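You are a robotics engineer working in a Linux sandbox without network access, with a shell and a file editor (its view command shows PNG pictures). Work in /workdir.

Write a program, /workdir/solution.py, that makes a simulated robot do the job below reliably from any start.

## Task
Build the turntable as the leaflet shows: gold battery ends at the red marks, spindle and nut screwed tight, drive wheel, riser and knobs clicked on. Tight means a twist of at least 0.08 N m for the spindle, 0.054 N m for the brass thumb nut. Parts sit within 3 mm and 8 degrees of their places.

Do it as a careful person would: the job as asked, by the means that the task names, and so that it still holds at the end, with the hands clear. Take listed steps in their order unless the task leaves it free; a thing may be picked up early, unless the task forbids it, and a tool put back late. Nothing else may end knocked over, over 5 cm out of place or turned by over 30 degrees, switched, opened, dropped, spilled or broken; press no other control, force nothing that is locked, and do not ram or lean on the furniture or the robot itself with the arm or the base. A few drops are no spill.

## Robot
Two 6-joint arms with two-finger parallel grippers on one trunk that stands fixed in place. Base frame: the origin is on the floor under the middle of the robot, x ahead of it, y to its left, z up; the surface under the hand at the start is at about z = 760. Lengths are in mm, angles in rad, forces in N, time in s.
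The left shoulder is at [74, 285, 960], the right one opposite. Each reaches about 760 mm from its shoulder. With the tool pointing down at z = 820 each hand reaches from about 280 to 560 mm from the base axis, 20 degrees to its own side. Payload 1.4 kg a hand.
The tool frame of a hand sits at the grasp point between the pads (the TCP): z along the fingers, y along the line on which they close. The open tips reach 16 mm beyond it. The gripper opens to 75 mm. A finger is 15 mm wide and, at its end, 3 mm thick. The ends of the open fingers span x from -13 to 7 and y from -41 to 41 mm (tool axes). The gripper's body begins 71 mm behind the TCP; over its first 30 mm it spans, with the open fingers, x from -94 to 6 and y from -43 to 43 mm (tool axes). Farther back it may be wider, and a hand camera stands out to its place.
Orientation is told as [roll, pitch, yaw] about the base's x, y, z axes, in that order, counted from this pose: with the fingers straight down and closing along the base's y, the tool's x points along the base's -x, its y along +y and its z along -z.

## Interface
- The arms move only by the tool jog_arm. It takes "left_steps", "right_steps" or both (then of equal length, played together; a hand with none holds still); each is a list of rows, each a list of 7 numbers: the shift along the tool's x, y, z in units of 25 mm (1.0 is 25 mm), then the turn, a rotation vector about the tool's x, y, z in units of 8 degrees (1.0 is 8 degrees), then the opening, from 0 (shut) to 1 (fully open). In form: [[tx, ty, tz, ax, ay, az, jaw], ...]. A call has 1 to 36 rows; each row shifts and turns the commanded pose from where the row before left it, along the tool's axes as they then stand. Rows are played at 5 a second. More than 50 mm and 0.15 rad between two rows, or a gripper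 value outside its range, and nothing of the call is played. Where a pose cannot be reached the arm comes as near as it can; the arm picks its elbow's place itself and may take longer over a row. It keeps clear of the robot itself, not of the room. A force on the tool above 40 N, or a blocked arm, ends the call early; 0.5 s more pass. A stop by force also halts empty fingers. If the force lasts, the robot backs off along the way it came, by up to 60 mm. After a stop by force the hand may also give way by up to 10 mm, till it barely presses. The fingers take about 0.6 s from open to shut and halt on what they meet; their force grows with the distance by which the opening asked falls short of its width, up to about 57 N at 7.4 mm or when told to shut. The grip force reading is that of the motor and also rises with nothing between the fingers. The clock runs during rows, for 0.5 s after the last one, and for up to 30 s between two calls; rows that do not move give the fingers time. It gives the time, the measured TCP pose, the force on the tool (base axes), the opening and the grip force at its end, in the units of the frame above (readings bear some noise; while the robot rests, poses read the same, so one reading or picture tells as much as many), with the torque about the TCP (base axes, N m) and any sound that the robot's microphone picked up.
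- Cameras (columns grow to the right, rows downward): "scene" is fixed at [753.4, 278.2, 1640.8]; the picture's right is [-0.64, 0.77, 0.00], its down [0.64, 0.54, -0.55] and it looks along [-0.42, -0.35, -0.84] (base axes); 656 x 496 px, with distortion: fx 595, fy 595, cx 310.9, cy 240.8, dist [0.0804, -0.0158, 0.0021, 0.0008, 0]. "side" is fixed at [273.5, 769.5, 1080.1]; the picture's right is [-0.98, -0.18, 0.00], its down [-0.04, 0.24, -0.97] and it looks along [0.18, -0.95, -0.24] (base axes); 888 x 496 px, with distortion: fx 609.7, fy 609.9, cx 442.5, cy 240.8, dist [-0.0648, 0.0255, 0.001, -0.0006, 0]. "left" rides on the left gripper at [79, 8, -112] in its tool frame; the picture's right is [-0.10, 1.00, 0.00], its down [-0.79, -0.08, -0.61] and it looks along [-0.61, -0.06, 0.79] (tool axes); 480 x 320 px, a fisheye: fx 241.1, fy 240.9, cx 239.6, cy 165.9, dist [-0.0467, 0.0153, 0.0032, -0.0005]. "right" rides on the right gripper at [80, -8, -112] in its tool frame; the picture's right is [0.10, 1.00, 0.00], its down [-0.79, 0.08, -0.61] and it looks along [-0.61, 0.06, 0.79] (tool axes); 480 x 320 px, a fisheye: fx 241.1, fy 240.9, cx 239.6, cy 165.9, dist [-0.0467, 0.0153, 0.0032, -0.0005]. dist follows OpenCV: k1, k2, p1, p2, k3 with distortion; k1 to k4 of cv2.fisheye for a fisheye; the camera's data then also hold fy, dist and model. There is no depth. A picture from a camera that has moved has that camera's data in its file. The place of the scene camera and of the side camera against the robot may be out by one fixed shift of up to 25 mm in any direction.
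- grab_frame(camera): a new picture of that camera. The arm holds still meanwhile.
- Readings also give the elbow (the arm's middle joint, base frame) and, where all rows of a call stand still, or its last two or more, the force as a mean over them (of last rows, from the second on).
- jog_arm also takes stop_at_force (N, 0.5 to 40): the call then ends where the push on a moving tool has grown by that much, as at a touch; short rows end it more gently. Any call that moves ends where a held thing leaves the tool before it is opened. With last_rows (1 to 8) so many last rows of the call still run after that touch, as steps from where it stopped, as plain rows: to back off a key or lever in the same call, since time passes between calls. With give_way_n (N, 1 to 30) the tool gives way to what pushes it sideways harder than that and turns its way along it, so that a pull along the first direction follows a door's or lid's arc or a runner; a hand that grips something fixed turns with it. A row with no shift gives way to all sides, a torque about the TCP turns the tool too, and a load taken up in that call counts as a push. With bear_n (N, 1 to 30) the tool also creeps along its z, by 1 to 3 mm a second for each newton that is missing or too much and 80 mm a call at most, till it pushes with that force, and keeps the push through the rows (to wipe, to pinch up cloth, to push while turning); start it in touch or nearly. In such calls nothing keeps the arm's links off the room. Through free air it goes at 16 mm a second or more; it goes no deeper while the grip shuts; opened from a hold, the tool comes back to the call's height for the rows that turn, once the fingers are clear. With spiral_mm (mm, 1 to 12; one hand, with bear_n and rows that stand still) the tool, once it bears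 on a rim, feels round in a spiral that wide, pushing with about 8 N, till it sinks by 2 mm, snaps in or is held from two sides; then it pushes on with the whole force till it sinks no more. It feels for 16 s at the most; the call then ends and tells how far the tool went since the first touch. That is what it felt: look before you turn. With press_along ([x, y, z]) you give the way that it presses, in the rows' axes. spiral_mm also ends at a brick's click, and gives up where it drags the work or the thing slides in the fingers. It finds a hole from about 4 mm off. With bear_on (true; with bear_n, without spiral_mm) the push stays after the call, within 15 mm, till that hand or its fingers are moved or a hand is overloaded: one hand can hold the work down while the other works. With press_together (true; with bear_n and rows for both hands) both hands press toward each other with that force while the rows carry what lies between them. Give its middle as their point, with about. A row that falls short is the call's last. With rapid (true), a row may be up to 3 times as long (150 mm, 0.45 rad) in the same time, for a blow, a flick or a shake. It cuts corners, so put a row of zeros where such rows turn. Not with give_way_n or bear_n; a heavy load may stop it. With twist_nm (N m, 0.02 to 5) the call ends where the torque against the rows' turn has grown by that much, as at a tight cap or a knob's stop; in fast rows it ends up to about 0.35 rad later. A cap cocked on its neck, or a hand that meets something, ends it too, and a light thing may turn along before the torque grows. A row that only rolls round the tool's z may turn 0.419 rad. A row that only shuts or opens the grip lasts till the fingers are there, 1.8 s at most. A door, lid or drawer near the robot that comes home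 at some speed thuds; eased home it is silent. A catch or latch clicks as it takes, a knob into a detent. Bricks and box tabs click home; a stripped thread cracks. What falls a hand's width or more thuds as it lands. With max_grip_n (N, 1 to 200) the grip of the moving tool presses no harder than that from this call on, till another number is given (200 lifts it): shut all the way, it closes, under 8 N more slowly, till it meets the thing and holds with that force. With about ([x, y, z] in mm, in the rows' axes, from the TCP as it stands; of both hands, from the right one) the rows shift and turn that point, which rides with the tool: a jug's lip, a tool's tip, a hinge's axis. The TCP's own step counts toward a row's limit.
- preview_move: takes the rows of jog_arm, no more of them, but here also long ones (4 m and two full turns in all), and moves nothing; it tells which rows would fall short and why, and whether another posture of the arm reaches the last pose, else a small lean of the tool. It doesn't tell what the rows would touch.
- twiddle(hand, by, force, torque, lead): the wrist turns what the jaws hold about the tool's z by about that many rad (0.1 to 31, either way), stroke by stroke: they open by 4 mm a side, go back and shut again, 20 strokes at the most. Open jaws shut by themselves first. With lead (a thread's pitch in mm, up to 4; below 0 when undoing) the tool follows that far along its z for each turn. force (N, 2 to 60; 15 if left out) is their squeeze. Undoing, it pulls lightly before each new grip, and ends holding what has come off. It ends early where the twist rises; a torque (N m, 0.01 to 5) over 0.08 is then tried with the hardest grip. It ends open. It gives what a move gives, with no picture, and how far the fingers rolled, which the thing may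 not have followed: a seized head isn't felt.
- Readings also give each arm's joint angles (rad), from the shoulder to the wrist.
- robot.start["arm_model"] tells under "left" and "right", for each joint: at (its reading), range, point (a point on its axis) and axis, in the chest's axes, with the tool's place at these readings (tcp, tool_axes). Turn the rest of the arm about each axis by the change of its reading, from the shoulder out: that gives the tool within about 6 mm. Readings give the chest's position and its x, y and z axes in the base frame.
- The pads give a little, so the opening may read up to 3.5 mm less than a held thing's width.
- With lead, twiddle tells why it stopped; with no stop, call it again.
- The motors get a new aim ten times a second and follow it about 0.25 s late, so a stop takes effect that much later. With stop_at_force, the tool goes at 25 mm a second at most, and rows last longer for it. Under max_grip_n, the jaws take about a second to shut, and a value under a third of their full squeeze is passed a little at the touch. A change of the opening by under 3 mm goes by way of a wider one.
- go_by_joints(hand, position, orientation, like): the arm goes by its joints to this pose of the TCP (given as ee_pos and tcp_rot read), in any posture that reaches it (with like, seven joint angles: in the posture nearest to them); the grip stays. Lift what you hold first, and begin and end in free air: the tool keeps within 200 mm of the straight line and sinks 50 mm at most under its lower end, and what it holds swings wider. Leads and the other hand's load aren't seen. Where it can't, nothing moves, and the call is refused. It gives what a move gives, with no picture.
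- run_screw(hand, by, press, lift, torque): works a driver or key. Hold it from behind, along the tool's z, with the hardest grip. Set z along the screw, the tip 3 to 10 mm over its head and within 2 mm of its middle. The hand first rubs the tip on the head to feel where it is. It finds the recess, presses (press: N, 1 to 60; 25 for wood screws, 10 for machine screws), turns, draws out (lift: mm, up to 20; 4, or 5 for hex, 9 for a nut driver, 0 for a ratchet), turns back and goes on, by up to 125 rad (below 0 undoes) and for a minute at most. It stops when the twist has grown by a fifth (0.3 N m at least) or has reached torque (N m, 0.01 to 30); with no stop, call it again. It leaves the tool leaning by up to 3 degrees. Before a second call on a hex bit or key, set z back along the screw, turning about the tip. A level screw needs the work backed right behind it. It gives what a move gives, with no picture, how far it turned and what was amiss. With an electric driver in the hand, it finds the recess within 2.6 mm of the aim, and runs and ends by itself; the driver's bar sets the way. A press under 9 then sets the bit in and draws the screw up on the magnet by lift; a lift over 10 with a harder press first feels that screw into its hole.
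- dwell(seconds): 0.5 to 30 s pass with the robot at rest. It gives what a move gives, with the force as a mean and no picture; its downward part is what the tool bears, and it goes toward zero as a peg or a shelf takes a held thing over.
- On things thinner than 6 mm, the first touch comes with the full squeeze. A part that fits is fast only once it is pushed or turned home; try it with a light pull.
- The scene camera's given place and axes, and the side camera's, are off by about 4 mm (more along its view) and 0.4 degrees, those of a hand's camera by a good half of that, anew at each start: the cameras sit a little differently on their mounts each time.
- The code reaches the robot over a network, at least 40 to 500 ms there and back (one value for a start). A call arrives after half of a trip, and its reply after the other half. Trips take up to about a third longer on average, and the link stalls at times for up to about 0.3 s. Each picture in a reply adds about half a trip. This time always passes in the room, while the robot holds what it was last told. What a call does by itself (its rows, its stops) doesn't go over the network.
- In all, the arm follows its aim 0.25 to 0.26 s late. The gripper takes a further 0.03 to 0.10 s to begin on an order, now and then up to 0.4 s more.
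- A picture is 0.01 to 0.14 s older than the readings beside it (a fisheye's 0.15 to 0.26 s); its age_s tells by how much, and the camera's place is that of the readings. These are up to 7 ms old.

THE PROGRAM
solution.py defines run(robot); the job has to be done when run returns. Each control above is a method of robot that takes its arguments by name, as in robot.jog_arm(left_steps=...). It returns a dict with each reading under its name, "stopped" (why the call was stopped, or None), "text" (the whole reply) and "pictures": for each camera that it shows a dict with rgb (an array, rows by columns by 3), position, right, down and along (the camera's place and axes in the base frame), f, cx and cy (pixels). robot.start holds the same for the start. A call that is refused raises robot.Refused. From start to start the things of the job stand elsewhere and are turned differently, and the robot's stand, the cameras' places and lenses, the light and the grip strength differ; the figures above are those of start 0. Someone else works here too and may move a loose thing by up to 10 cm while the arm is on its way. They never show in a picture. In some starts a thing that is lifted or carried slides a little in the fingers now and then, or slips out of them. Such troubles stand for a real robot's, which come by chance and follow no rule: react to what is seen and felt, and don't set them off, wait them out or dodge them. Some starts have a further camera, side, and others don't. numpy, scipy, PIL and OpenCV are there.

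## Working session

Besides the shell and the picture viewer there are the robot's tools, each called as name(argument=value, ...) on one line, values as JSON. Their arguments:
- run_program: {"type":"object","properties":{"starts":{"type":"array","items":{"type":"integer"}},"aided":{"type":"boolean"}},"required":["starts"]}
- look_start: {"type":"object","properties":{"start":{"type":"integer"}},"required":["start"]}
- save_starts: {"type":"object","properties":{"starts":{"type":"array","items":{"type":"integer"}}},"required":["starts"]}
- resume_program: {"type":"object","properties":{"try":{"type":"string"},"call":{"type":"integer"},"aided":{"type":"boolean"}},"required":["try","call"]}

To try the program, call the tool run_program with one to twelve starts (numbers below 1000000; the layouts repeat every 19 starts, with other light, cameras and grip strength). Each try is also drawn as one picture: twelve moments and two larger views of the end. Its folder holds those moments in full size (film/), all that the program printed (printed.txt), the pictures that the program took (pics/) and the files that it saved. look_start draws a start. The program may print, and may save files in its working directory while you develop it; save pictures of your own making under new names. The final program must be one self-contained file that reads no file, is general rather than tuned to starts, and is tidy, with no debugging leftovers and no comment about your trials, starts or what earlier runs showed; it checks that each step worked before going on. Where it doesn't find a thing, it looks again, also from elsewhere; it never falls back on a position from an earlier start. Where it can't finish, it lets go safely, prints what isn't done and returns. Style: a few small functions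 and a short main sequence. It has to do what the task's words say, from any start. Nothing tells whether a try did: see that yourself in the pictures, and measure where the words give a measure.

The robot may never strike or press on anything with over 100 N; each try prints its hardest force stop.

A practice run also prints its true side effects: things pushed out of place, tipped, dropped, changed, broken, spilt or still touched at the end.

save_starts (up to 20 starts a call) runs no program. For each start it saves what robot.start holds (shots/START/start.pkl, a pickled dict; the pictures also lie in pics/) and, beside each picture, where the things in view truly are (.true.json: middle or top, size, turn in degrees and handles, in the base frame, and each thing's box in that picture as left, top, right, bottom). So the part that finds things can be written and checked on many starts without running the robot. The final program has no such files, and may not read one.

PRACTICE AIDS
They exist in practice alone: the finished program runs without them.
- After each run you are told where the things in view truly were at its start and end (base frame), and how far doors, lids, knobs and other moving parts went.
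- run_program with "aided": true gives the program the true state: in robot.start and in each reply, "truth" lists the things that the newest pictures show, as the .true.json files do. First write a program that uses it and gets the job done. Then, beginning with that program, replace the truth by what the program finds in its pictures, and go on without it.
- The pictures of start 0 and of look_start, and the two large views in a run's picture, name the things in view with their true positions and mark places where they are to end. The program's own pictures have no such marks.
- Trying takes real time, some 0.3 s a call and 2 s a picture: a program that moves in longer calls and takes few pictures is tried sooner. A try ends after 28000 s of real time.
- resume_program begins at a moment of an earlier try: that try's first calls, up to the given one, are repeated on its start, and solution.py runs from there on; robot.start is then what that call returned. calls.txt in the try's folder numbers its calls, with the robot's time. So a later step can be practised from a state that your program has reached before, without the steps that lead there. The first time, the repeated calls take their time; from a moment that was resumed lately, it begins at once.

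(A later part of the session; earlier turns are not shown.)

```bash
cd /workdir; ls; ls dev src runs shots | head -100
```

```text
dev
pics
runs
shots
solution.py
src
start0
tile.py
v
dev:
P.pkl
__pycache__
ba.py
cam.py
kin.py
kin0.py
logwrap.py
model0.py
simple.py
t1.py
t2.py
t3.py
t4.py
t5.py
t6.py
t7.py
views12.pkl

runs:
002_start0
003_start0
004_start0
005_start12

shots:
0
1
10
11
12
13
14
15
16
17
18
19
2
3
4
5
6
7
8
9

src:
a_geometry.py
b_vision.py
```

```bash
cd /workdir; cat src/a_geometry.py; cat src/b_vision.py
```

```text
import cv2
import numpy as np
from scipy.linalg import block_diag
from scipy.spatial import ConvexHull
from scipy.spatial.transform import Rotation

X, Y, Z = np.eye(3)


# ---------------------------------------------------------------- poses

def pose(place=(0, 0, 0), turn=(0, 0, 0)):
    """A 4x4 pose from a place and either a rotation vector or a rotation matrix."""
    result = np.eye(4)
    result[:3, :3] = turn if np.ndim(turn) == 2 else cv2.Rodrigues(np.array(turn, float))[0]
    result[:3, 3] = place
    return result


def spin(axis, degrees):
    return pose(turn=np.asarray(axis) * np.radians(degrees))


def inverse(frame):
    return pose(-frame[:3, 3] @ frame[:3, :3], frame[:3, :3].T)


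def apply(frame, points):
    return np.asarray(points, float) @ frame[:3, :3].T + frame[:3, 3]


def turn_of(frame):
    return Rotation.from_matrix(frame[:3, :3]).as_rotvec()


def nudged(frame, twist):
    """The frame shifted by twist[:3] and turned about its own origin by twist[3:]."""
    return pose(frame[:3, 3] + twist[:3], pose(turn=twist[3:])[:3, :3] @ frame[:3, :3])


def twist_between(start, end):
    return np.r_[end[:3, 3] - start[:3, 3], turn_of(end[:3, :3] @ start[:3, :3].T)]


def unit(vectors):
    return vectors / (np.linalg.norm(vectors, axis=-1, keepdims=True) + 1e-12)


# ---------------------------------------------------------------- solids

class Block:
    """The convex hull of some corners."""

    def __init__(self, corners, colour):
        self.corners, self.colour = np.array(corners, float), colour
        hull = ConvexHull(self.corners)
        self.planes = np.unique(hull.equations.round(7), axis=0)
        self.centre = self.corners.mean(0)
        self.radius = np.linalg.norm(self.corners - self.centre, axis=1).max()
        points, tangents = [], []
        creases = {tuple(sorted(set(hull.simplices[i]) & set(hull.simplices[j])))
                   for i, others in enumerate(hull.neighbors) for j in others
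                   if hull.equations[i, :3] @ hull.equations[j, :3] < 0.9999}
        for a, b in self.corners[sorted(creases)]:
            count = int(np.linalg.norm(b - a) + 1.37)
            points.append(a + np.outer(np.arange(count) + 0.5, b - a) / count)
            tangents.append(np.tile(unit(b - a), (count, 1)))
        self.points, self.tangents = np.vstack(points), np.vstack(tangents)

    def outline(self, eye):
        return self.points, self.tangents

    def hit(self, eye, rays):
        """How far each ray runs from the eye to the solid; infinite where it misses."""
        slope = rays @ self.planes[:, :3].T + 1e-12
        reach = -(self.planes[:, :3] @ eye + self.planes[:, 3]) / slope
        enter = np.where(slope < 0, reach, 0).max(1)
        leave = np.where(slope > 0, reach, np.inf).min(1)
        return np.where(enter < leave, enter, np.inf)

    def distance(self, points):
        return (points @ self.planes[:, :3].T + self.planes[:, 3]).max(1)


class Tube:
    """A cylinder along z through the point (x, y), with an optional bore."""

    def __init__(self, outer, bottom, top, colour, bore=0.0, x=0.0, y=0.0):
        self.outer, self.bore, self.colour = outer, bore, colour
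        self.half = (top - bottom) / 2
        self.centre = np.array([x, y, (top + bottom) / 2])
        self.radius = np.hypot(outer, self.half)
        points, tangents = [], []
        for radius in filter(None, (outer, bore)):
            angles = np.linspace(0, 2 * np.pi, int(6 * radius + 8.37), endpoint=False)
            ring = np.c_[np.cos(angles), np.sin(angles), 0 * angles]
            points += [self.centre + radius * ring + side * self.half * Z for side in (1, -1)]
            tangents += [np.cross(Z, ring)] * 2
        self.points, self.tangents = np.vstack(points), np.vstack(tangents)

    def outline(self, eye):
        away = eye - self.centre
        spread = np.arccos(min(1.0, self.outer / np.hypot(*away[:2])))
        count = int(2 * self.half + 1.37)
        heights = np.outer((2 * np.arange(count) + 1) / count - 1, self.half * Z)
        flanks = [self.centre + heights + self.outer * np.array([np.cos(angle), np.sin(angle), 0])
                  for angle in np.arctan2(away[1], away[0]) + np.array([spread, -spread])]
        return np.vstack([self.points, *flanks]), np.vstack([self.tangents, np.tile(Z, (2 * count, 1))])

    def hit(self, eye, rays):
        eye = eye - self.centre
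        flat = rays[:, 0] ** 2 + rays[:, 1] ** 2 + 1e-12
        nearest = -(rays[:, :2] @ eye[:2]) / flat

        def chord(radius):
            return np.sqrt(np.maximum(nearest ** 2 - (eye[:2] @ eye[:2] - radius ** 2) / flat, 0))

        caps = (np.array([[self.half], [-self.half]]) - eye[2]) / (rays[:, 2] + 1e-12)
        wall, hole = chord(self.outer), chord(self.bore)
        enter = np.maximum(caps.min(0), nearest - wall)
        enter = np.where(abs(enter - nearest) < hole, nearest + hole, enter)
        return np.where((0 < enter) & (enter < np.minimum(caps.max(0), nearest + wall)), enter, np.inf)

    def distance(self, points):
        points = points - self.centre
        out = np.hypot(points[:, 0], points[:, 1])
        wall = np.maximum(out - self.outer, self.bore - out) if self.bore else out - self.outer
        return np.maximum(wall, abs(points[:, 2]) - self.half)


def box(xs, ys, zs, colour, frame=np.eye(4)):
    return Block(apply(frame, [(x, y, z) for x in xs for y in ys for z in zs]), colour)


def span(middle, width):
    return middle - width / 2, middle + width / 2


class Thing:
    """Solids that move as one."""

    def __init__(self, name, solids, frame=np.eye(4)):
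        self.name, self.solids, self.frame = name, solids, frame


def trace(things, eye, rays):
    """Depth and colour of what each ray meets first; rays that meet nothing get the table's colour."""
    depth, colour = np.full(len(rays), np.inf), np.tile(TABLE, (len(rays), 1))
    for thing in things:
        own_eye, own_rays = apply(inverse(thing.frame), eye), rays @ thing.frame[:3, :3]
        for solid in thing.solids:
            towards = solid.centre - own_eye
            margin = towards @ towards - solid.radius ** 2
            near = np.flatnonzero(own_rays @ towards > (np.sqrt(margin) if margin > 0 else -np.inf))
            if len(near):
                reach = solid.hit(own_eye, own_rays[near])
                first = reach < depth[near]
                depth[near[first]], colour[near[first]] = reach[first], solid.colour
    return depth, colour


# Red, green, blue and how far the brightness depends on what the surface mirrors.
TABLE, GREEN, WOOD = (122, 106, 86, 0.), (72, 112, 88, 0.), (150, 120, 78, 0.)
WHITE, BLACK, SLATE, GREY = (185, 185, 182, 0.), (32, 32, 34, 0.), (58, 58, 66, 0.), (72, 73, 78, 0.)
RED, ORANGE, YELLOW = (165, 40, 40, 0.), (195, 92, 35, 0.), (195, 158, 38, 0.)
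BLUE, PINE = (45, 85, 170, 0.), (18, 70, 32, 0.)
BRASS, STEEL = (160, 118, 25, .5), (130, 130, 130, 1.)
from a_geometry import *


# ---------------------------------------------------------------- pictures

class Picture:
    """A camera picture with its lens; `frame` is where the camera is believed to have been."""

    def __init__(self, data):
        self.focal = np.array([data["f"], data.get("fy", data["f"])])
        self.middle = np.array([data["cx"], data["cy"]])
        self.fisheye = data.get("model") == "fisheye"
        self.bend = np.array(data.get("dist", np.zeros(5)), float)
        axes = Rotation.from_matrix(np.transpose([data["right"], data["down"], data["along"]]))
        self.frame = self.told = pose(data["position"], axes.as_matrix())
        self.rgb = np.asarray(data["rgb"], np.float32)
        self.smooth = cv2.GaussianBlur(self.rgb, (0, 0), 0.6)
        self.blind = np.zeros(self.rgb.shape[:2], np.uint8)

    def pixels(self, points):
        x, y, z = np.moveaxis(apply(inverse(self.frame), points), -1, 0)
        k = self.bend
        if self.fisheye:
            out = np.hypot(x, y) + 1e-9
            angle = np.arctan2(out, z)
            scale = angle * np.polyval([*k[::-1], 1], angle ** 2) / out
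            return np.stack([x * scale, y * scale], -1) * self.focal + self.middle
        x, y = x / np.maximum(z, 1), y / np.maximum(z, 1)
        out = np.minimum(x * x + y * y, 1.5)
        scale = np.polyval([k[4], k[1], k[0], 1], out) + 2 * (k[2] * y + k[3] * x)
        return np.stack([x * scale + k[3] * out, y * scale + k[2] * out], -1) * self.focal + self.middle

    def shows(self, pixels):
        height, width = self.blind.shape
        column = np.clip(np.rint(pixels[..., 0]), 0, width - 1).astype(int)
        row = np.clip(np.rint(pixels[..., 1]), 0, height - 1).astype(int)
        inside = (column > 2) & (column < width - 3) & (row > 2) & (row < height - 3)
        if self.fisheye:
            inside &= np.hypot(column - width / 2, row - height / 2) < 0.49 * width
        return inside & (self.blind[row, column] == 0)

    def sample(self, pixels, image=None):
        """Colours at a two-dimensional array of pixel positions."""
        return cv2.remap(self.smooth if image is None else image, pixels.astype(np.float32), None,
                         cv2.INTER_CUBIC, borderMode=cv2.BORDER_REPLICATE)


class Edges:
    """Points on those edges of `things` that a picture should show, with the step in colour across each."""

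    def __init__(self, picture, things, others=(), spacing=2.0):
        self.picture, self.things = picture, list(things)
        eye, everything = picture.frame[:3, 3], [*things, *others]
        outlines = [(number, *solid.outline(apply(inverse(thing.frame), eye)))
                    for number, thing in enumerate(things) for solid in thing.solids]
        self.owner = np.concatenate([np.full(len(points), number) for number, points, _ in outlines])
        self.local = np.vstack([np.stack([points, points + 0.1 * along], 1) for _, points, along in outlines])
        self.index = np.arange(len(self.owner))
        points, pixels, _ = self.lay()
        rays = unit(points[:, 0] - eye)
        across = np.cross(rays, unit(points[:, 1] - points[:, 0]))
        keep = np.flatnonzero(picture.shows(pixels) & (np.linalg.norm(across, axis=1) > 0.2))
        keep = keep[trace(everything, eye, rays[keep])[0] > np.linalg.norm(points[keep, 0] - eye, axis=1) - 0.3]
        sides = rays[keep] + np.multiply.outer([-1.2, -0.1, 0.1, 1.2], unit(across[keep])) / picture.focal[0]
        colours = trace(everything, eye, unit(sides).reshape(-1, 3))[1].reshape(4, len(keep), 4)
        steps = np.linalg.norm(np.diff(colours, axis=0), axis=2)
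        clean = np.flatnonzero((steps[1] > 15) & (np.maximum(steps[0], steps[2]) < 0.5 * steps[1]))
        clean = clean[np.unique(np.rint(pixels[keep[clean]] / spacing) @ (1, 4096), return_index=True)[1]]
        self.owner, self.local, self.index = self.owner[keep[clean]], self.local[keep[clean]], keep[clean]
        self.step = unit((colours[2] - colours[1])[clean, :3])
        self.shine = colours[1:3, clean, 3].max(0)

    def lay(self):
        """The edge points in the room (each with a neighbour along its edge), their pixels and pixel normals."""
        frames = np.array([thing.frame for thing in self.things])[self.owner]
        points = self.local @ frames[:, :3, :3].transpose(0, 2, 1) + frames[:, None, :3, 3]
        pixels = self.picture.pixels(points)
        return points, pixels[:, 0], unit((pixels[:, 1] - pixels[:, 0])[:, ::-1] * (-1, 1))

    def likeness(self, slopes):
        """How well colour slopes (points by samples by colours) agree with the expected steps."""
        size = np.linalg.norm(slopes, axis=-1)
        agreed = np.maximum(np.einsum("ijk,ik->ij", slopes, self.step), 0)
        return np.maximum(agreed ** 2 / (size + 1e-6), size * self.shine[:, None] ** 2)

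    def measure(self, pixels, normals, reach):
        """Offset along the normal to the best edge within reach, and that edge's strength."""
        offsets = np.arange(-reach - 1, reach + 1.01, 0.5)
        line = pixels[:, None] + offsets[:, None] * normals[:, None]
        aside = normals[:, None, ::-1] * (-0.6, 0.6)
        profile = (self.picture.sample(line + aside) + self.picture.sample(line - aside)) / 2
        score = self.likeness(profile[:, 2:] - profile[:, :-2])
        left, middle, right = score[:, :-2], score[:, 1:-1], score[:, 2:]
        offsets = offsets[2:-2]
        peaks = middle * ((middle >= left) & (middle > right))
        best = np.arange(len(pixels)), np.argmax(peaks * np.exp(-(offsets / reach) ** 2), axis=1)
        finer = 0.25 * (left[best] - right[best]) / (left[best] - 2 * middle[best] + right[best] - 1e-6)
        return offsets[best[1]] + np.clip(finer, -0.5, 0.5), peaks[best]

    def align(self, doubts, reaches=(5, 3, 2)):
        """Move the camera and the things in `doubts` (body: covariance of its pose) till the edges fit.

        Gives the covariances that remain, and notes in `found` which edge points the picture bears out."""
        self.found = np.zeros(len(self.owner), bool)
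        if len(self.owner) < 8:
            return doubts
        priors = [body.frame for body in doubts]
        spread, moved = block_diag(*doubts.values()), np.zeros(6 * len(doubts))
        for reach in reaches:
            points, pixels, normals = self.lay()
            offsets, strength = self.measure(pixels, normals, reach)
            shift = ((self.picture.pixels(points[:, :1] + np.eye(3) / 100) - pixels[:, None]) * normals[:, None]).sum(2)
            slopes = 100 * np.hstack([np.c_[shift, np.cross(points[:, 0] - body.frame[:3, 3], shift)]
                                      * self.carried_by(body)[:, None] for body in doubts])
            offsets = offsets + slopes @ moved
            for scale in (reach, reach / 2, reach / 4, reach / 4):
                weights = 4 * strength ** 2 / (strength ** 2 + 60) / (1 + ((offsets - slopes @ moved) / scale) ** 2) ** 2
                remaining = np.linalg.solve(np.eye(len(moved)) + spread @ (slopes.T * weights) @ slopes, spread)
                moved = remaining @ slopes.T @ (weights * offsets)
            for body, prior, twist in zip(doubts, priors, moved.reshape(-1, 6)):
                body.frame = nudged(prior, twist)
        self.found = (abs(offsets - slopes @ moved) < 0.9) & (strength > 3)
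        return {body: remaining[6 * i:6 * i + 6, 6 * i:6 * i + 6] for i, body in enumerate(doubts)}

    def carried_by(self, body):
        return np.full(len(self.owner), -1) if body is self.picture else self.owner == self.things.index(body)

    def share(self, thing=None):
        """The part of a thing's edge points, or of all, that the last alignment found."""
        found = self.found if thing is None else self.found[self.carried_by(thing)]
        return found.sum() / max(len(found), 12)


def doubt(shift, degrees):
    """A pose covariance from the likely shifts and turns, each one number or one for each axis."""
    return np.diag(np.r_[np.ones(3) * shift, np.ones(3) * np.radians(degrees)] ** 2)
```

```bash
cd /workdir; cat dev/model0.py; cat dev/kin.py; cat dev/simple.py; cat dev/logwrap.py; cat solution.py
```

```text
import sys; sys.path.insert(0,'/workdir/src')
from b_vision import *
P0=dict(bx=16,mx0=-120,mx1=118,my0=-348,my1=348,rimo=86,rimi=83,rimz=26,basez=12,floor=18,bossr=11,bossb=4.3,bossz=30,ringx=60,ringo=15.5,ringi=12.5,ringz=25,
 slotx=-51,slotw=10,slotl=48,slotz=26,by=36,ribx=18,ribl=6,riby=9,ribw=2,ribz=26,markx=19,marky=54,markr=5.5,forkr=58,forkd=7.5,forkt=2.4,forkw=12,forkz=44,notchw=5,notchz=37,
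 cx0=-122,cy=48,cz=28,kx=-104,ky=24,kr=3,kz=37,tabx=26.5,tabw=11,tabz=33,
 rw=10,rz=23,rr=11,axr=2,hw=11,hd=7.5,hz=27,batz=19,batr=7,batl=50,gold=14,bhl=50,bhw=8,bhz=17,shr=8,shb=4.3,shz=21,
 platr=79,platz=23,hubr=20,hubz=35,wr=15,wy=10,wz=19,hexz0=19,hexz1=27,spr=4,spz=58,spt=3.5,risr=24.5,risi=21.5,risz=35,
 motr=12,motz=16,motb=5,mots=1.5,knr=9.5,knz=15,nutr=12,nutb=4,bearr=11,washr=10,washb=4.3,boardz=37)
class D(dict): __getattr__=dict.__getitem__
def kit(p,moved=0):
    p=D(p); f=p.floor; ox=-p.bx
    S=[box((p.mx0+ox,p.mx1+ox),(p.my0,p.my1),(8,9),GREEN),box((p.mx0+ox-p.lip,p.mx1+ox+p.lip),(p.my0-p.lip,p.my1+p.lip),(0,8),WOOD),
       Tube(p.rimo,p.basez,p.rimz,WHITE,p.rimo-3),Tube(p.rimo-2,p.basez+1,f,WHITE),Tube(p.bossr,f,p.bossz,BRASS,p.bossb),Tube(p.ringo,f,p.ringz,BLACK,p.ringi,x=p.ringx),
       box(span(p.slotx,p.slotw),span(0,p.slotl),(f,p.slotz),BLACK),box((p.cx0,-84),(-p.cy,p.cy),(p.basez,p.cz),WHITE)]
    for s in(1,-1):
        S+=[Tube(p.markr,f,f+.1,RED,x=-s*p.markx,y=s*p.marky),Tube(p.kr,p.cz,p.kz,STEEL,x=p.kx,y=s*p.ky)]
        for e in(1,-1):
            S+=[box(span(e*p.ribx,p.ribl),span(s*p.by+k*p.riby,p.ribw),(f,p.ribz),BLACK) for k in(1,-1)]
            S+=[box(span(e*p.tabx,1),span(s*p.by,p.tabw),(f,p.tabz),(150,150,150,0.))]
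    for a in(45,135,225,315):
        for e in(1,-1):
            xs=span(p.forkr+e*p.forkd,p.forkt)
            S+=[box(xs,span(0,p.forkw),(f,p.notchz),BLACK,spin(Z,a))]+[box(xs,(k*p.notchw/2,k*p.forkw/2),(p.notchz,p.forkz),BLACK,spin(Z,a)) for k in(1,-1)]
    T=[Thing('base',S[2:],pose((p.ux,p.uy,0))@spin(Z,p.ua) if moved else pose((0,p.vy,0))@spin(Z,p.va))]; S=S[:2]
    for y in(-142,-198,-254,-310):
        for e in(1,-1):
            xs=span(p.rx+ox+e*p.hd,2.4)
            S+=[box(xs,span(y,p.hw),(9,p.rz-2),WOOD)]+[box(xs,(y+k*2.5,y+k*p.hw/2),(p.rz-2,p.hz),WOOD) for k in(1,-1)]
        T.append(Thing('roller',[Tube(p.rr,-p.rw/2,p.rw/2,ORANGE),Tube(p.axr,-13,13,STEEL)],pose((p.rx+ox,y,p.rz))@spin(Y,90)))
    for y in(-141,-193):
        S+=[box(span(p.batx+ox+e*18,p.bcl),span(y+k*p.bcy,p.bcw),(9,p.bcz),WOOD) for e in(1,-1) for k in(1,-1)]
        T.append(Thing('battery',[Tube(p.batr,-p.batl/2,p.batl/2-p.gold,BLACK),Tube(p.batr,p.batl/2-p.gold,p.batl/2,BRASS)],pose((p.batx+ox,y,p.batz))@spin(Y,90)))
    S+=[box(span(p.box+ox,p.bhw),span(-312,p.bhl),(9,p.bhz),WOOD),Tube(p.shr,9,p.shz,WOOD,p.shb,x=p.shx+ox,y=-252)]
    S+=[Tube(6,9,17,WOOD,x=p.bex+ox,y=y) for y in(140,195)]
    T+=[Thing('board',[box(span(p.box+ox,1.6),span(-312,40),(11,p.boardz),PINE)]),
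        Thing('bearing',[Tube(p.bearr,17,24,STEEL,4)],pose((p.bex+ox,140,0))),Thing('washer',[Tube(p.washr,17,21,BLUE,p.washb)],pose((p.bex+ox,195,0))),
        Thing('platter',[Tube(p.platr,9,p.platz,SLATE),Tube(p.hubr,p.platz,p.hubz,BLACK)],pose((p.plx+ox,p.ply,0)))]
    return [Thing('kit',S)]+T
def loose12(p):
    p=D(p); o=np.array([350+p.bx,150,0])
    hexa=[(11*np.sin(a),11*np.cos(a),z) for a in np.arange(6)*np.pi/3 for z in(p.hexz0,p.hexz1)]
    return [Thing('wheel',[Tube(p.wr,9,p.wz,BLACK),Tube(p.wy,p.wz-1,p.wz+.1,YELLOW)],pose(np.array([p.wx,p.wyy,0])-o)),
      Thing('spindle',[Block(hexa,STEEL),Tube(p.spr,9,p.spz,STEEL),Tube(p.spt,p.spz,69,STEEL)],pose(np.array([p.sx,p.sy,0])-o)@spin(Z,-14)),
      Thing('riser',[Tube(p.risr,0,p.risz,WHITE),Tube(p.risi,30,p.risz+.1,SLATE)],pose(np.array([p.rix,p.riy,0])-o)),
      Thing('motor',[Tube(p.motr,0,p.motb,(90,25,20,0.)),Tube(p.motr,p.motb,p.motz,STEEL),Tube(p.mots,p.motz,25,BLACK)],pose(np.array([p.mox,p.moy,0])-o)),
      Thing('knob',[Tube(p.knr,0,p.knz,GREY)],pose(np.array([184,-80,0])-o)),
      Thing('nut',[Tube(p.nutr,0,12,BRASS,p.nutb)],pose(np.array([185,442,0])-o))]
def gripmask(h):
    m=np.zeros((320,480),np.uint8)
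    poly=np.array([(170,132),(190,132),(192,268),(235,268),(235,238),(295,235),(293,122),(312,122),(385,190),(402,232),(360,320),(135,320),(135,285),(88,240)])
    if h=='right': poly=poly*(-1,1)+(479,0)
    cv2.fillPoly(m,[poly],1); m[225:,140:340]=1; return cv2.dilate(m,np.ones((9,9),np.uint8))
def coarse(pic,things,rng=30,rolls=(-4,-2,0,2,4)):
    e=Edges(pic,things,spacing=4)
    sm=cv2.GaussianBlur(pic.rgb,(0,0),1.5); gx=cv2.Sobel(sm,-1,1,0)/8; gy=cv2.Sobel(sm,-1,0,1)/8
    T0=pic.frame; best=(-1,None)
    a=np.arange(-rng,rng+1,2.)/241
    P,_,n=e.lay(); e.points=P[:,0]
    for r in rolls:
        for ax in a:
            Ts=[T0@pose(turn=(ax,ay,np.radians(r))) for ay in a]; uv=[]
            for T in Ts: pic.frame=T; uv.append(pic.pixels(e.points))
            uv=np.stack(uv,1)
            s=e.likeness(pic.sample(uv,gx)*n[:,None,:1]+pic.sample(uv,gy)*n[:,None,1:]); s=(s/(s+4)).mean(0)
            if s.max()>best[0]: best=(s.max(),Ts[s.argmax()])
    pic.frame=best[1]; return best[0]
def track(pic,things,rounds=((8,6,4),(4,3,2),(2,2))):
    for reaches in rounds:
        e=Edges(pic,things); pic.cov=e.align({pic:doubt(10,5)},reaches)[pic]
    return e.share()
def overlay(pic,things,sc=3,crop=None,others=()):
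    e=Edges(pic,things,others,spacing=1); _,uv,n=e.lay()
    im=cv2.resize(pic.rgb,None,fx=sc,fy=sc,interpolation=cv2.INTER_CUBIC).clip(0,255).astype(np.uint8)
    if len(uv):
      off,st=e.measure(uv,n,2)
      for p,o,s in zip((uv+.5)*sc-.5,off,st):
        x,y=int(round(p[0])),int(round(p[1])); im[y:y+1+(sc>3),x:x+1+(sc>3)]=(0,255,255) if abs(o)<.8 and s>3 else (255,0,255)
    if crop is not None: im=im[crop[1]*sc:crop[3]*sc,crop[0]*sc:crop[2]*sc]
    return im
def sheet(ims,cols,path='/workdir/v/a.png'):
    h=max(i.shape[0] for i in ims);w=max(i.shape[1] for i in ims)
    W=np.zeros((h*((len(ims)+cols-1)//cols),w*cols,3),np.uint8)
    for j,i in enumerate(ims): W[h*(j//cols):h*(j//cols)+i.shape[0],w*(j%cols):w*(j%cols)+i.shape[1]]=i
    cv2.imwrite(path,W[...,::-1])
import numpy as np
from scipy.spatial.transform import Rotation as Rot
SHOULDER={'left':np.array([60.,300,960]),'right':np.array([60.,-300,960])}
SIGN={'left':np.array([-1,1,1,1,1,1.]),'right':np.array([1,1,1,1,-1,-1.])}
ZERO=np.array([0,0,np.pi/2,np.pi/2,np.pi/2,0])
LO=np.array([-2.5,-1.53589,0.03491-np.pi/2,-1.53589-np.pi/2,-1.5359,-2.05949]); HI=np.array([2.5,2.05949,3.05433-np.pi/2,1.53589-np.pi/2,1.5359,2.05949])
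AX=np.array([[0,0,1],[0,1,0],[0,1,0],[0,1,0],[1,0,0],[0,0,1.]])
LINK=np.array([[20,0,0],[0,0,264],[245,0,60],[0,0,-74],[0,0,0],[-44,0,-166.3]])
R0=np.diag([-1.,1,-1])
def canon(h,reading): return (np.delete(reading,2)-ZERO)*SIGN[h]
def fk(h,q,chain=False):
    R=np.eye(3);p=SHOULDER[h].copy();C=[]
    for a,l,x in zip(AX,LINK,q):
        C.append((p,R@a)); R=R@Rot.from_rotvec(a*x).as_matrix(); p=p+R@l
    T=np.eye(4);T[:3,:3]=R@R0;T[:3,3]=p
    return (T,C) if chain else T
def ik(h,T):
    R=T[:3,:3]@R0; w=T[:3,3]-R@LINK[5]-SHOULDER[h]
    q1=np.arctan2(w[1],w[0])
    pitch,q5,q6=Rot.from_matrix(Rot.from_rotvec([0,0,-q1]).as_matrix()@R).as_euler('YXZ')
    r=np.hypot(*w[:2])-20+74*np.sin(pitch); z=w[2]+74*np.cos(pitch)
    L2=np.hypot(245,60); d=np.hypot(r,z); c=(d*d-264**2-L2**2)/(2*264*L2)
    if abs(c)>1: return None
    e=np.arccos(c); q2=np.arctan2(r,z)-np.arctan2(L2*np.sin(e),264+L2*c)
    q3=e-np.arctan2(245,60)
    return np.array([q1,q2,q3,pitch-q2-q3,q5,q6])
def ok(h,T,m=0.03):
    q=ik(h,T)
    return q is not None and np.all(q>LO+m) and np.all(q<HI-m) and q[2]>-1.1
def pose(p,R):
    T=np.eye(4);T[:3,:3]=R;T[:3,3]=p;return T
if __name__=='__main__':
    np.set_printoptions(precision=3,suppress=True)
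    for h,r in(('left',[0.815, 0.389, 0.0, 1.314, 1.428, 1.58, 0.812]),('right',[0.131, 0.047, 0.0, 1.573, 1.515, 1.562, 0.129])):
        q=canon(h,r);T=fk(h,q);print(q,ik(h,T),T[:3,3],Rot.from_matrix(T[:3,:3]@R0).as_euler('xyz'))
    for yaw in (0,45,90,110):
      for z in(780,820,860,900):
        out=[]
        for tilt in(0,5,10,15,20,30,40,50):
            R=Rot.from_euler('YZ',[-tilt,yaw],degrees=True).as_matrix()@R0
            rs=[r for r in range(0,800,2) if ok('left',pose([60+r,300,z],R))]
            out.append((tilt,rs[0],rs[-1]))
        print(yaw,z,out)
import numpy as np
from kin import *
def rot(rpy): return Rot.from_euler('xyz',rpy).as_matrix()@R0
def yt(yaw,tilt=0,roll=0): return Rot.from_euler('ZYX',[yaw,-tilt,roll],degrees=True).as_matrix()@R0
class Simple:
    def __init__(s,robot):
        s.robot=robot; st=robot.start
        s.cmd={h:pose(st[h+'_ee_pos'],rot(st[h+'_tcp_rot'])) for h in('left','right')}
    def play(s,h,Ts,jaw=1,**k):
        rows=[]
        for T in Ts:
            D=np.linalg.inv(s.cmd[h])@T; s.cmd[h]=T
            rows.append([*(D[:3,3]/25),*(Rot.from_matrix(D[:3,:3]).as_rotvec(degrees=True)/8),jaw])
        for i in range(0,len(rows),36):
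            r=s.robot.jog_arm(**{h+'_steps':[[float(x) for x in w] for w in rows[i:i+36]]},**k)
        return r
    def go(s,h,p,R,jaw=1,hold=2,**k):
        T=pose(p,R)
        if not ok(h,T): print('unreachable',h,p); return None
        a,b=ik(h,s.cmd[h]),ik(h,T)
        n=int(max(1,np.ceil(np.abs(b-a).sum()/0.14),np.ceil(np.linalg.norm(T[:3,3]-s.cmd[h][:3,3])/30)))
        return s.play(h,[fk(h,a+(b-a)*(i+1)/n) for i in range(n)]+[T]*hold,jaw,**k)
    def pic(s,c): return s.robot.grab_frame(camera=c)['pictures'][c]
import pickle, time, numpy as np
STD={'stopped','text','t','truth','pictures','chest position','chest axes','taken'}|{h+k for h in('left','right') for k in('_ee_pos','_tcp_rot','_wrist_force','_wrist_torque','_finger_gap','_finger_force','_joint angles','_elbow','_mean force'," joints allow a turn about the tool's z of")}
class Log:
    def __init__(s,robot,verbose=True):
        s._r=robot; s.start=robot.start; s.Refused=robot.Refused; s.n=0; s.verbose=verbose
        s.f=open('log.pkl','wb'); pickle.dump(('start',{},robot.start),s.f); s.f.flush()
    def __getattr__(s,name):
        fn=getattr(s._r,name)
        def call(**k):
            s.n+=1
            r=fn(**k)
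            pickle.dump((name,k,r),s.f); s.f.flush()
            ex={a:b for a,b in r.items() if a not in STD}
            if s.verbose and (ex or r['stopped']): print('   #%d %s'%(s.n,name),r['stopped'],ex)
            return r
        return call
def load(path):
    out=[]
    with open(path+'/log.pkl','rb') as f:
        while True:
            try: out.append(pickle.load(f))
            except EOFError: return out
import sys; sys.path.insert(0,'/workdir/dev')
from logwrap import Log
from simple import *
def run(robot):
    robot=Log(robot); S=Simple(robot); go=S.go; pic=S.pic
    b=np.array([t for t in robot.start['truth'] if t['name']=='ball bearing'][0]['centre'])+[92,-140,-780]
    def view(h,x,y,z,yaw,tilt=0,roll=0,jaw=1):
        if go(h,b+[x,y,z],yt(yaw,tilt,roll),jaw): pic(h)
    go('right',[260,-460,1020],yt(0))
    for a in [(0,0,950,0),(20,0,880,0),(40,0,845,0),(60,50,845,30),(30,60,845,70),(-20,40,845,80),(40,-30,845,-40),(0,-50,845,-90),(-30,-40,845,-130),
              (70,0,845,0,30),(70,0,840,0,50),(60,50,840,40,45),(0,70,840,80,45),(60,-50,840,-45,45),(0,-70,840,-90,45),(-40,0,845,0,40),(-60,0,845,0,0),
              (-60,150,845,0,0),(-50,170,840,0,45),(-90,130,840,-90,30),(60,210,850,0,0),(60,210,850,0,45),(0,380,860,30,0),(20,400,860,30,45),(-120,290,850,30,0)]:
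        view('left',*a)
    view('left',0,200,1000,0,30)
    for y in(260,160,60,-40):
        view('left',130,y,990,0,50); view('left',120,y,910,0,50)
    go('left',[250,450,1020],yt(0))
    for a in [(0,-220,960,0),(100,-170,860,0,5),(100,-280,860,0,5),(110,-225,850,0,45),(82,-150,860,80,30),(82,-300,860,-80,30),(30,-310,880,0,0),(30,-320,880,0,45),(0,-280,880,90,45),(0,-330,880,-90,45),
              (-20,-260,880,0,45),(-40,-170,870,0,0),(-30,-170,860,0,45),(-70,-130,860,90,40),(40,-200,870,30,30),(-140,-230,840,0,0),(-140,-10,840,70,0),(-140,10,840,70,40),(0,0,860,57,25),(0,0,860,100,25),(0,0,860,10,25,20)]:
        view('right',*a)
    go('right',[260,-460,1020],yt(0)); pic('scene')
```

```bash
cd /workdir; cat tile.py; python3 tile.py v/a.png 2 1.3 start0/pics/000_scene.png start0/pics/000_side.png start0/pics/000_left.png start0/pics/000_right.png; ls runs/005_start12 runs/005_start12/pics | head -80; cat shots/0/pics/*scene*.true.json | head -60
```

```text
#!/usr/bin/env python3
"""tile.py out cols scale img[:x0,y0,x1,y1] ..."""
import sys
from PIL import Image, ImageDraw
out,cols,sc=sys.argv[1],int(sys.argv[2]),float(sys.argv[3])
ims=[]
for a in sys.argv[4:]:
    f,*c=a.split(':'); im=Image.open(f).convert('RGB')
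    if c: im=im.crop(tuple(int(v) for v in c[0].split(',')))
    im=im.resize((int(im.width*sc),int(im.height*sc)),Image.BICUBIC)
    ImageDraw.Draw(im).text((2,2),f.split('/')[-1],fill=(255,255,0)); ims.append(im)
w=max(i.width for i in ims);h=max(i.height for i in ims)
W=Image.new('RGB',(w*cols,h*((len(ims)+cols-1)//cols)))
for j,im in enumerate(ims): W.paste(im,(w*(j%cols),h*(j//cols)))
W.save(out)
runs/005_start12:
calls.txt
film
film.png
log.pkl
pics
printed.txt
solution.py

runs/005_start12/pics:
000_left.json
000_left.png
000_right.json
000_right.png
000_scene.json
000_scene.png
000_side.json
000_side.png
003_left.json
003_left.png
006_left.json
006_left.png
008_left.json
008_left.png
010_left.json
010_left.png
013_left.json
013_left.png
015_left.json
015_left.png
018_left.json
018_left.png
020_left.json
020_left.png
023_left.json
023_left.png
026_left.json
026_left.png
028_left.json
028_left.png
031_left.json
031_left.png
034_left.json
034_left.png
036_left.json
036_left.png
039_left.json
039_left.png
041_left.json
041_left.png
044_left.json
044_left.png
046_left.json
046_left.png
050_left.json
050_left.png
053_left.json
053_left.png
056_left.json
056_left.png
059_left.json
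059_left.png
062_left.json
062_left.png
064_left.json
064_left.png
067_left.json
067_left.png
069_left.json
069_left.png
071_left.json
071_left.png
074_left.json
074_left.png
076_left.json
076_left.png
078_left.json
078_left.png
081_left.json
081_left.png
{"time_s": 0.0, "things": [{"name": "roller", "centre": [532.0, -142.0, 783.0], "size": [22.0, 22.0, 26.0], "yaw": -90.0, "tilt": 90, "foot_top_z": [769.0, 796.0], "box": [192, 299, 205, 313]}, {"name": "roller", "centre": [532.0, -198.0, 783.0], "size": [22.0, 22.0, 26.0], "yaw": -90.0, "tilt": 90, "foot_top_z": [769.0, 796.0], "box": [168, 279, 181, 293]}, {"name": "roller", "centre": [532.0, -254.0, 783.0], "size": [22.0, 22.0, 26.0], "yaw": -90.0, "tilt": 90, "foot_top_z": [769.0, 796.0], "box": [144, 260, 158, 273]}, {"name": "roller", "centre": [532.0, -310.0, 783.0], "size": [22.0, 22.0, 26.0], "yaw": -90.0, "tilt": 90, "foot_top_z": [769.0, 796.0], "box": [120, 241, 134, 254]}, {"name": "battery", "centre": [378.0, -141.0, 779.0], "size": [14.0, 14.0, 50.0], "yaw": -90.0, "tilt": 90, "foot_top_z": [771.0, 787.0], "box": [254, 232, 279, 257]}, {"name": "battery", "centre": [378.0, -193.0, 779.0], "size": [14.0, 14.0, 50.0], "yaw": -90.0, "tilt": 90, "foot_top_z": [771.0, 787.0], "box": [231, 216, 256, 240]}, {"name": "circuit board", "centre": [456.0, -312.0, 784.0], "size": [40.0, 5.0, 26.0], "yaw": -90.0, "tilt": 0, "foot_top_z": [771.0, 797.0], "box": [151, 208, 169, 228]}, {"name": "motor", "centre": [492.0, -431.0, 772.0], "size": [24.0, 24.0, 25.0], "yaw": -37.0, "tilt": 0, "foot_top_z": [760.0, 785.0], "box": [94, 193, 110, 209]}, {"name": "ball bearing", "centre": [358.0, 140.0, 780.0], "size": [22.0, 22.0, 7.0], "yaw": -90.0, "tilt": 0, "foot_top_z": [777.0, 784.0], "box": [403, 328, 419, 343]}, {"name":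 "turntable platter", "centre": [480.0, 210.0, 782.0], "size": [158.0, 158.0, 26.0], "yaw": -90.0, "tilt": 0, "foot_top_z": [769.0, 795.0], "box": [345, 372, 462, 492]}, {"name": "spacer washer", "centre": [358.0, 195.0, 779.0], "size": [20.0, 20.0, 4.0], "yaw": -90.0, "tilt": 0, "foot_top_z": [777.0, 781.0], "box": [435, 350, 449, 364]}, {"name": "drive wheel", "centre": [458.0, -197.0, 774.0], "size": [30.0, 30.0, 10.0], "yaw": -90.0, "tilt": 0, "foot_top_z": [769.0, 779.0], "box": [199, 250, 219, 267]}, {"name": "spindle", "centre": [411.0, -262.0, 799.0], "size": [19.0, 22.0, 60.0], "yaw": -171.0, "tilt": 0, "foot_top_z": [769.0, 829.0], "box": [194, 200, 207, 223]}, {"name": "brass thumb nut", "centre": [317.0, 164.0, 766.0], "size": [24.0, 24.0, 12.0], "yaw": -115.0, "tilt": 0, "foot_top_z": [760.0, 772.0], "box": [429, 321, 446, 338]}, {"name": "display riser", "centre": [334.0, 288.0, 786.0], "size": [49.0, 49.0, 35.0], "yaw": 95.0, "tilt": 0, "foot_top_z": [769.0, 804.0], "box": [487, 363, 530, 405]}, {"name": "control knob", "centre": [378.0, -250.0, 776.0], "size": [19.0, 19.0, 15.0], "yaw": -90.0, "tilt": 0, "foot_top_z": [769.0, 784.0], "box": [214, 205, 226, 218]}]}
```

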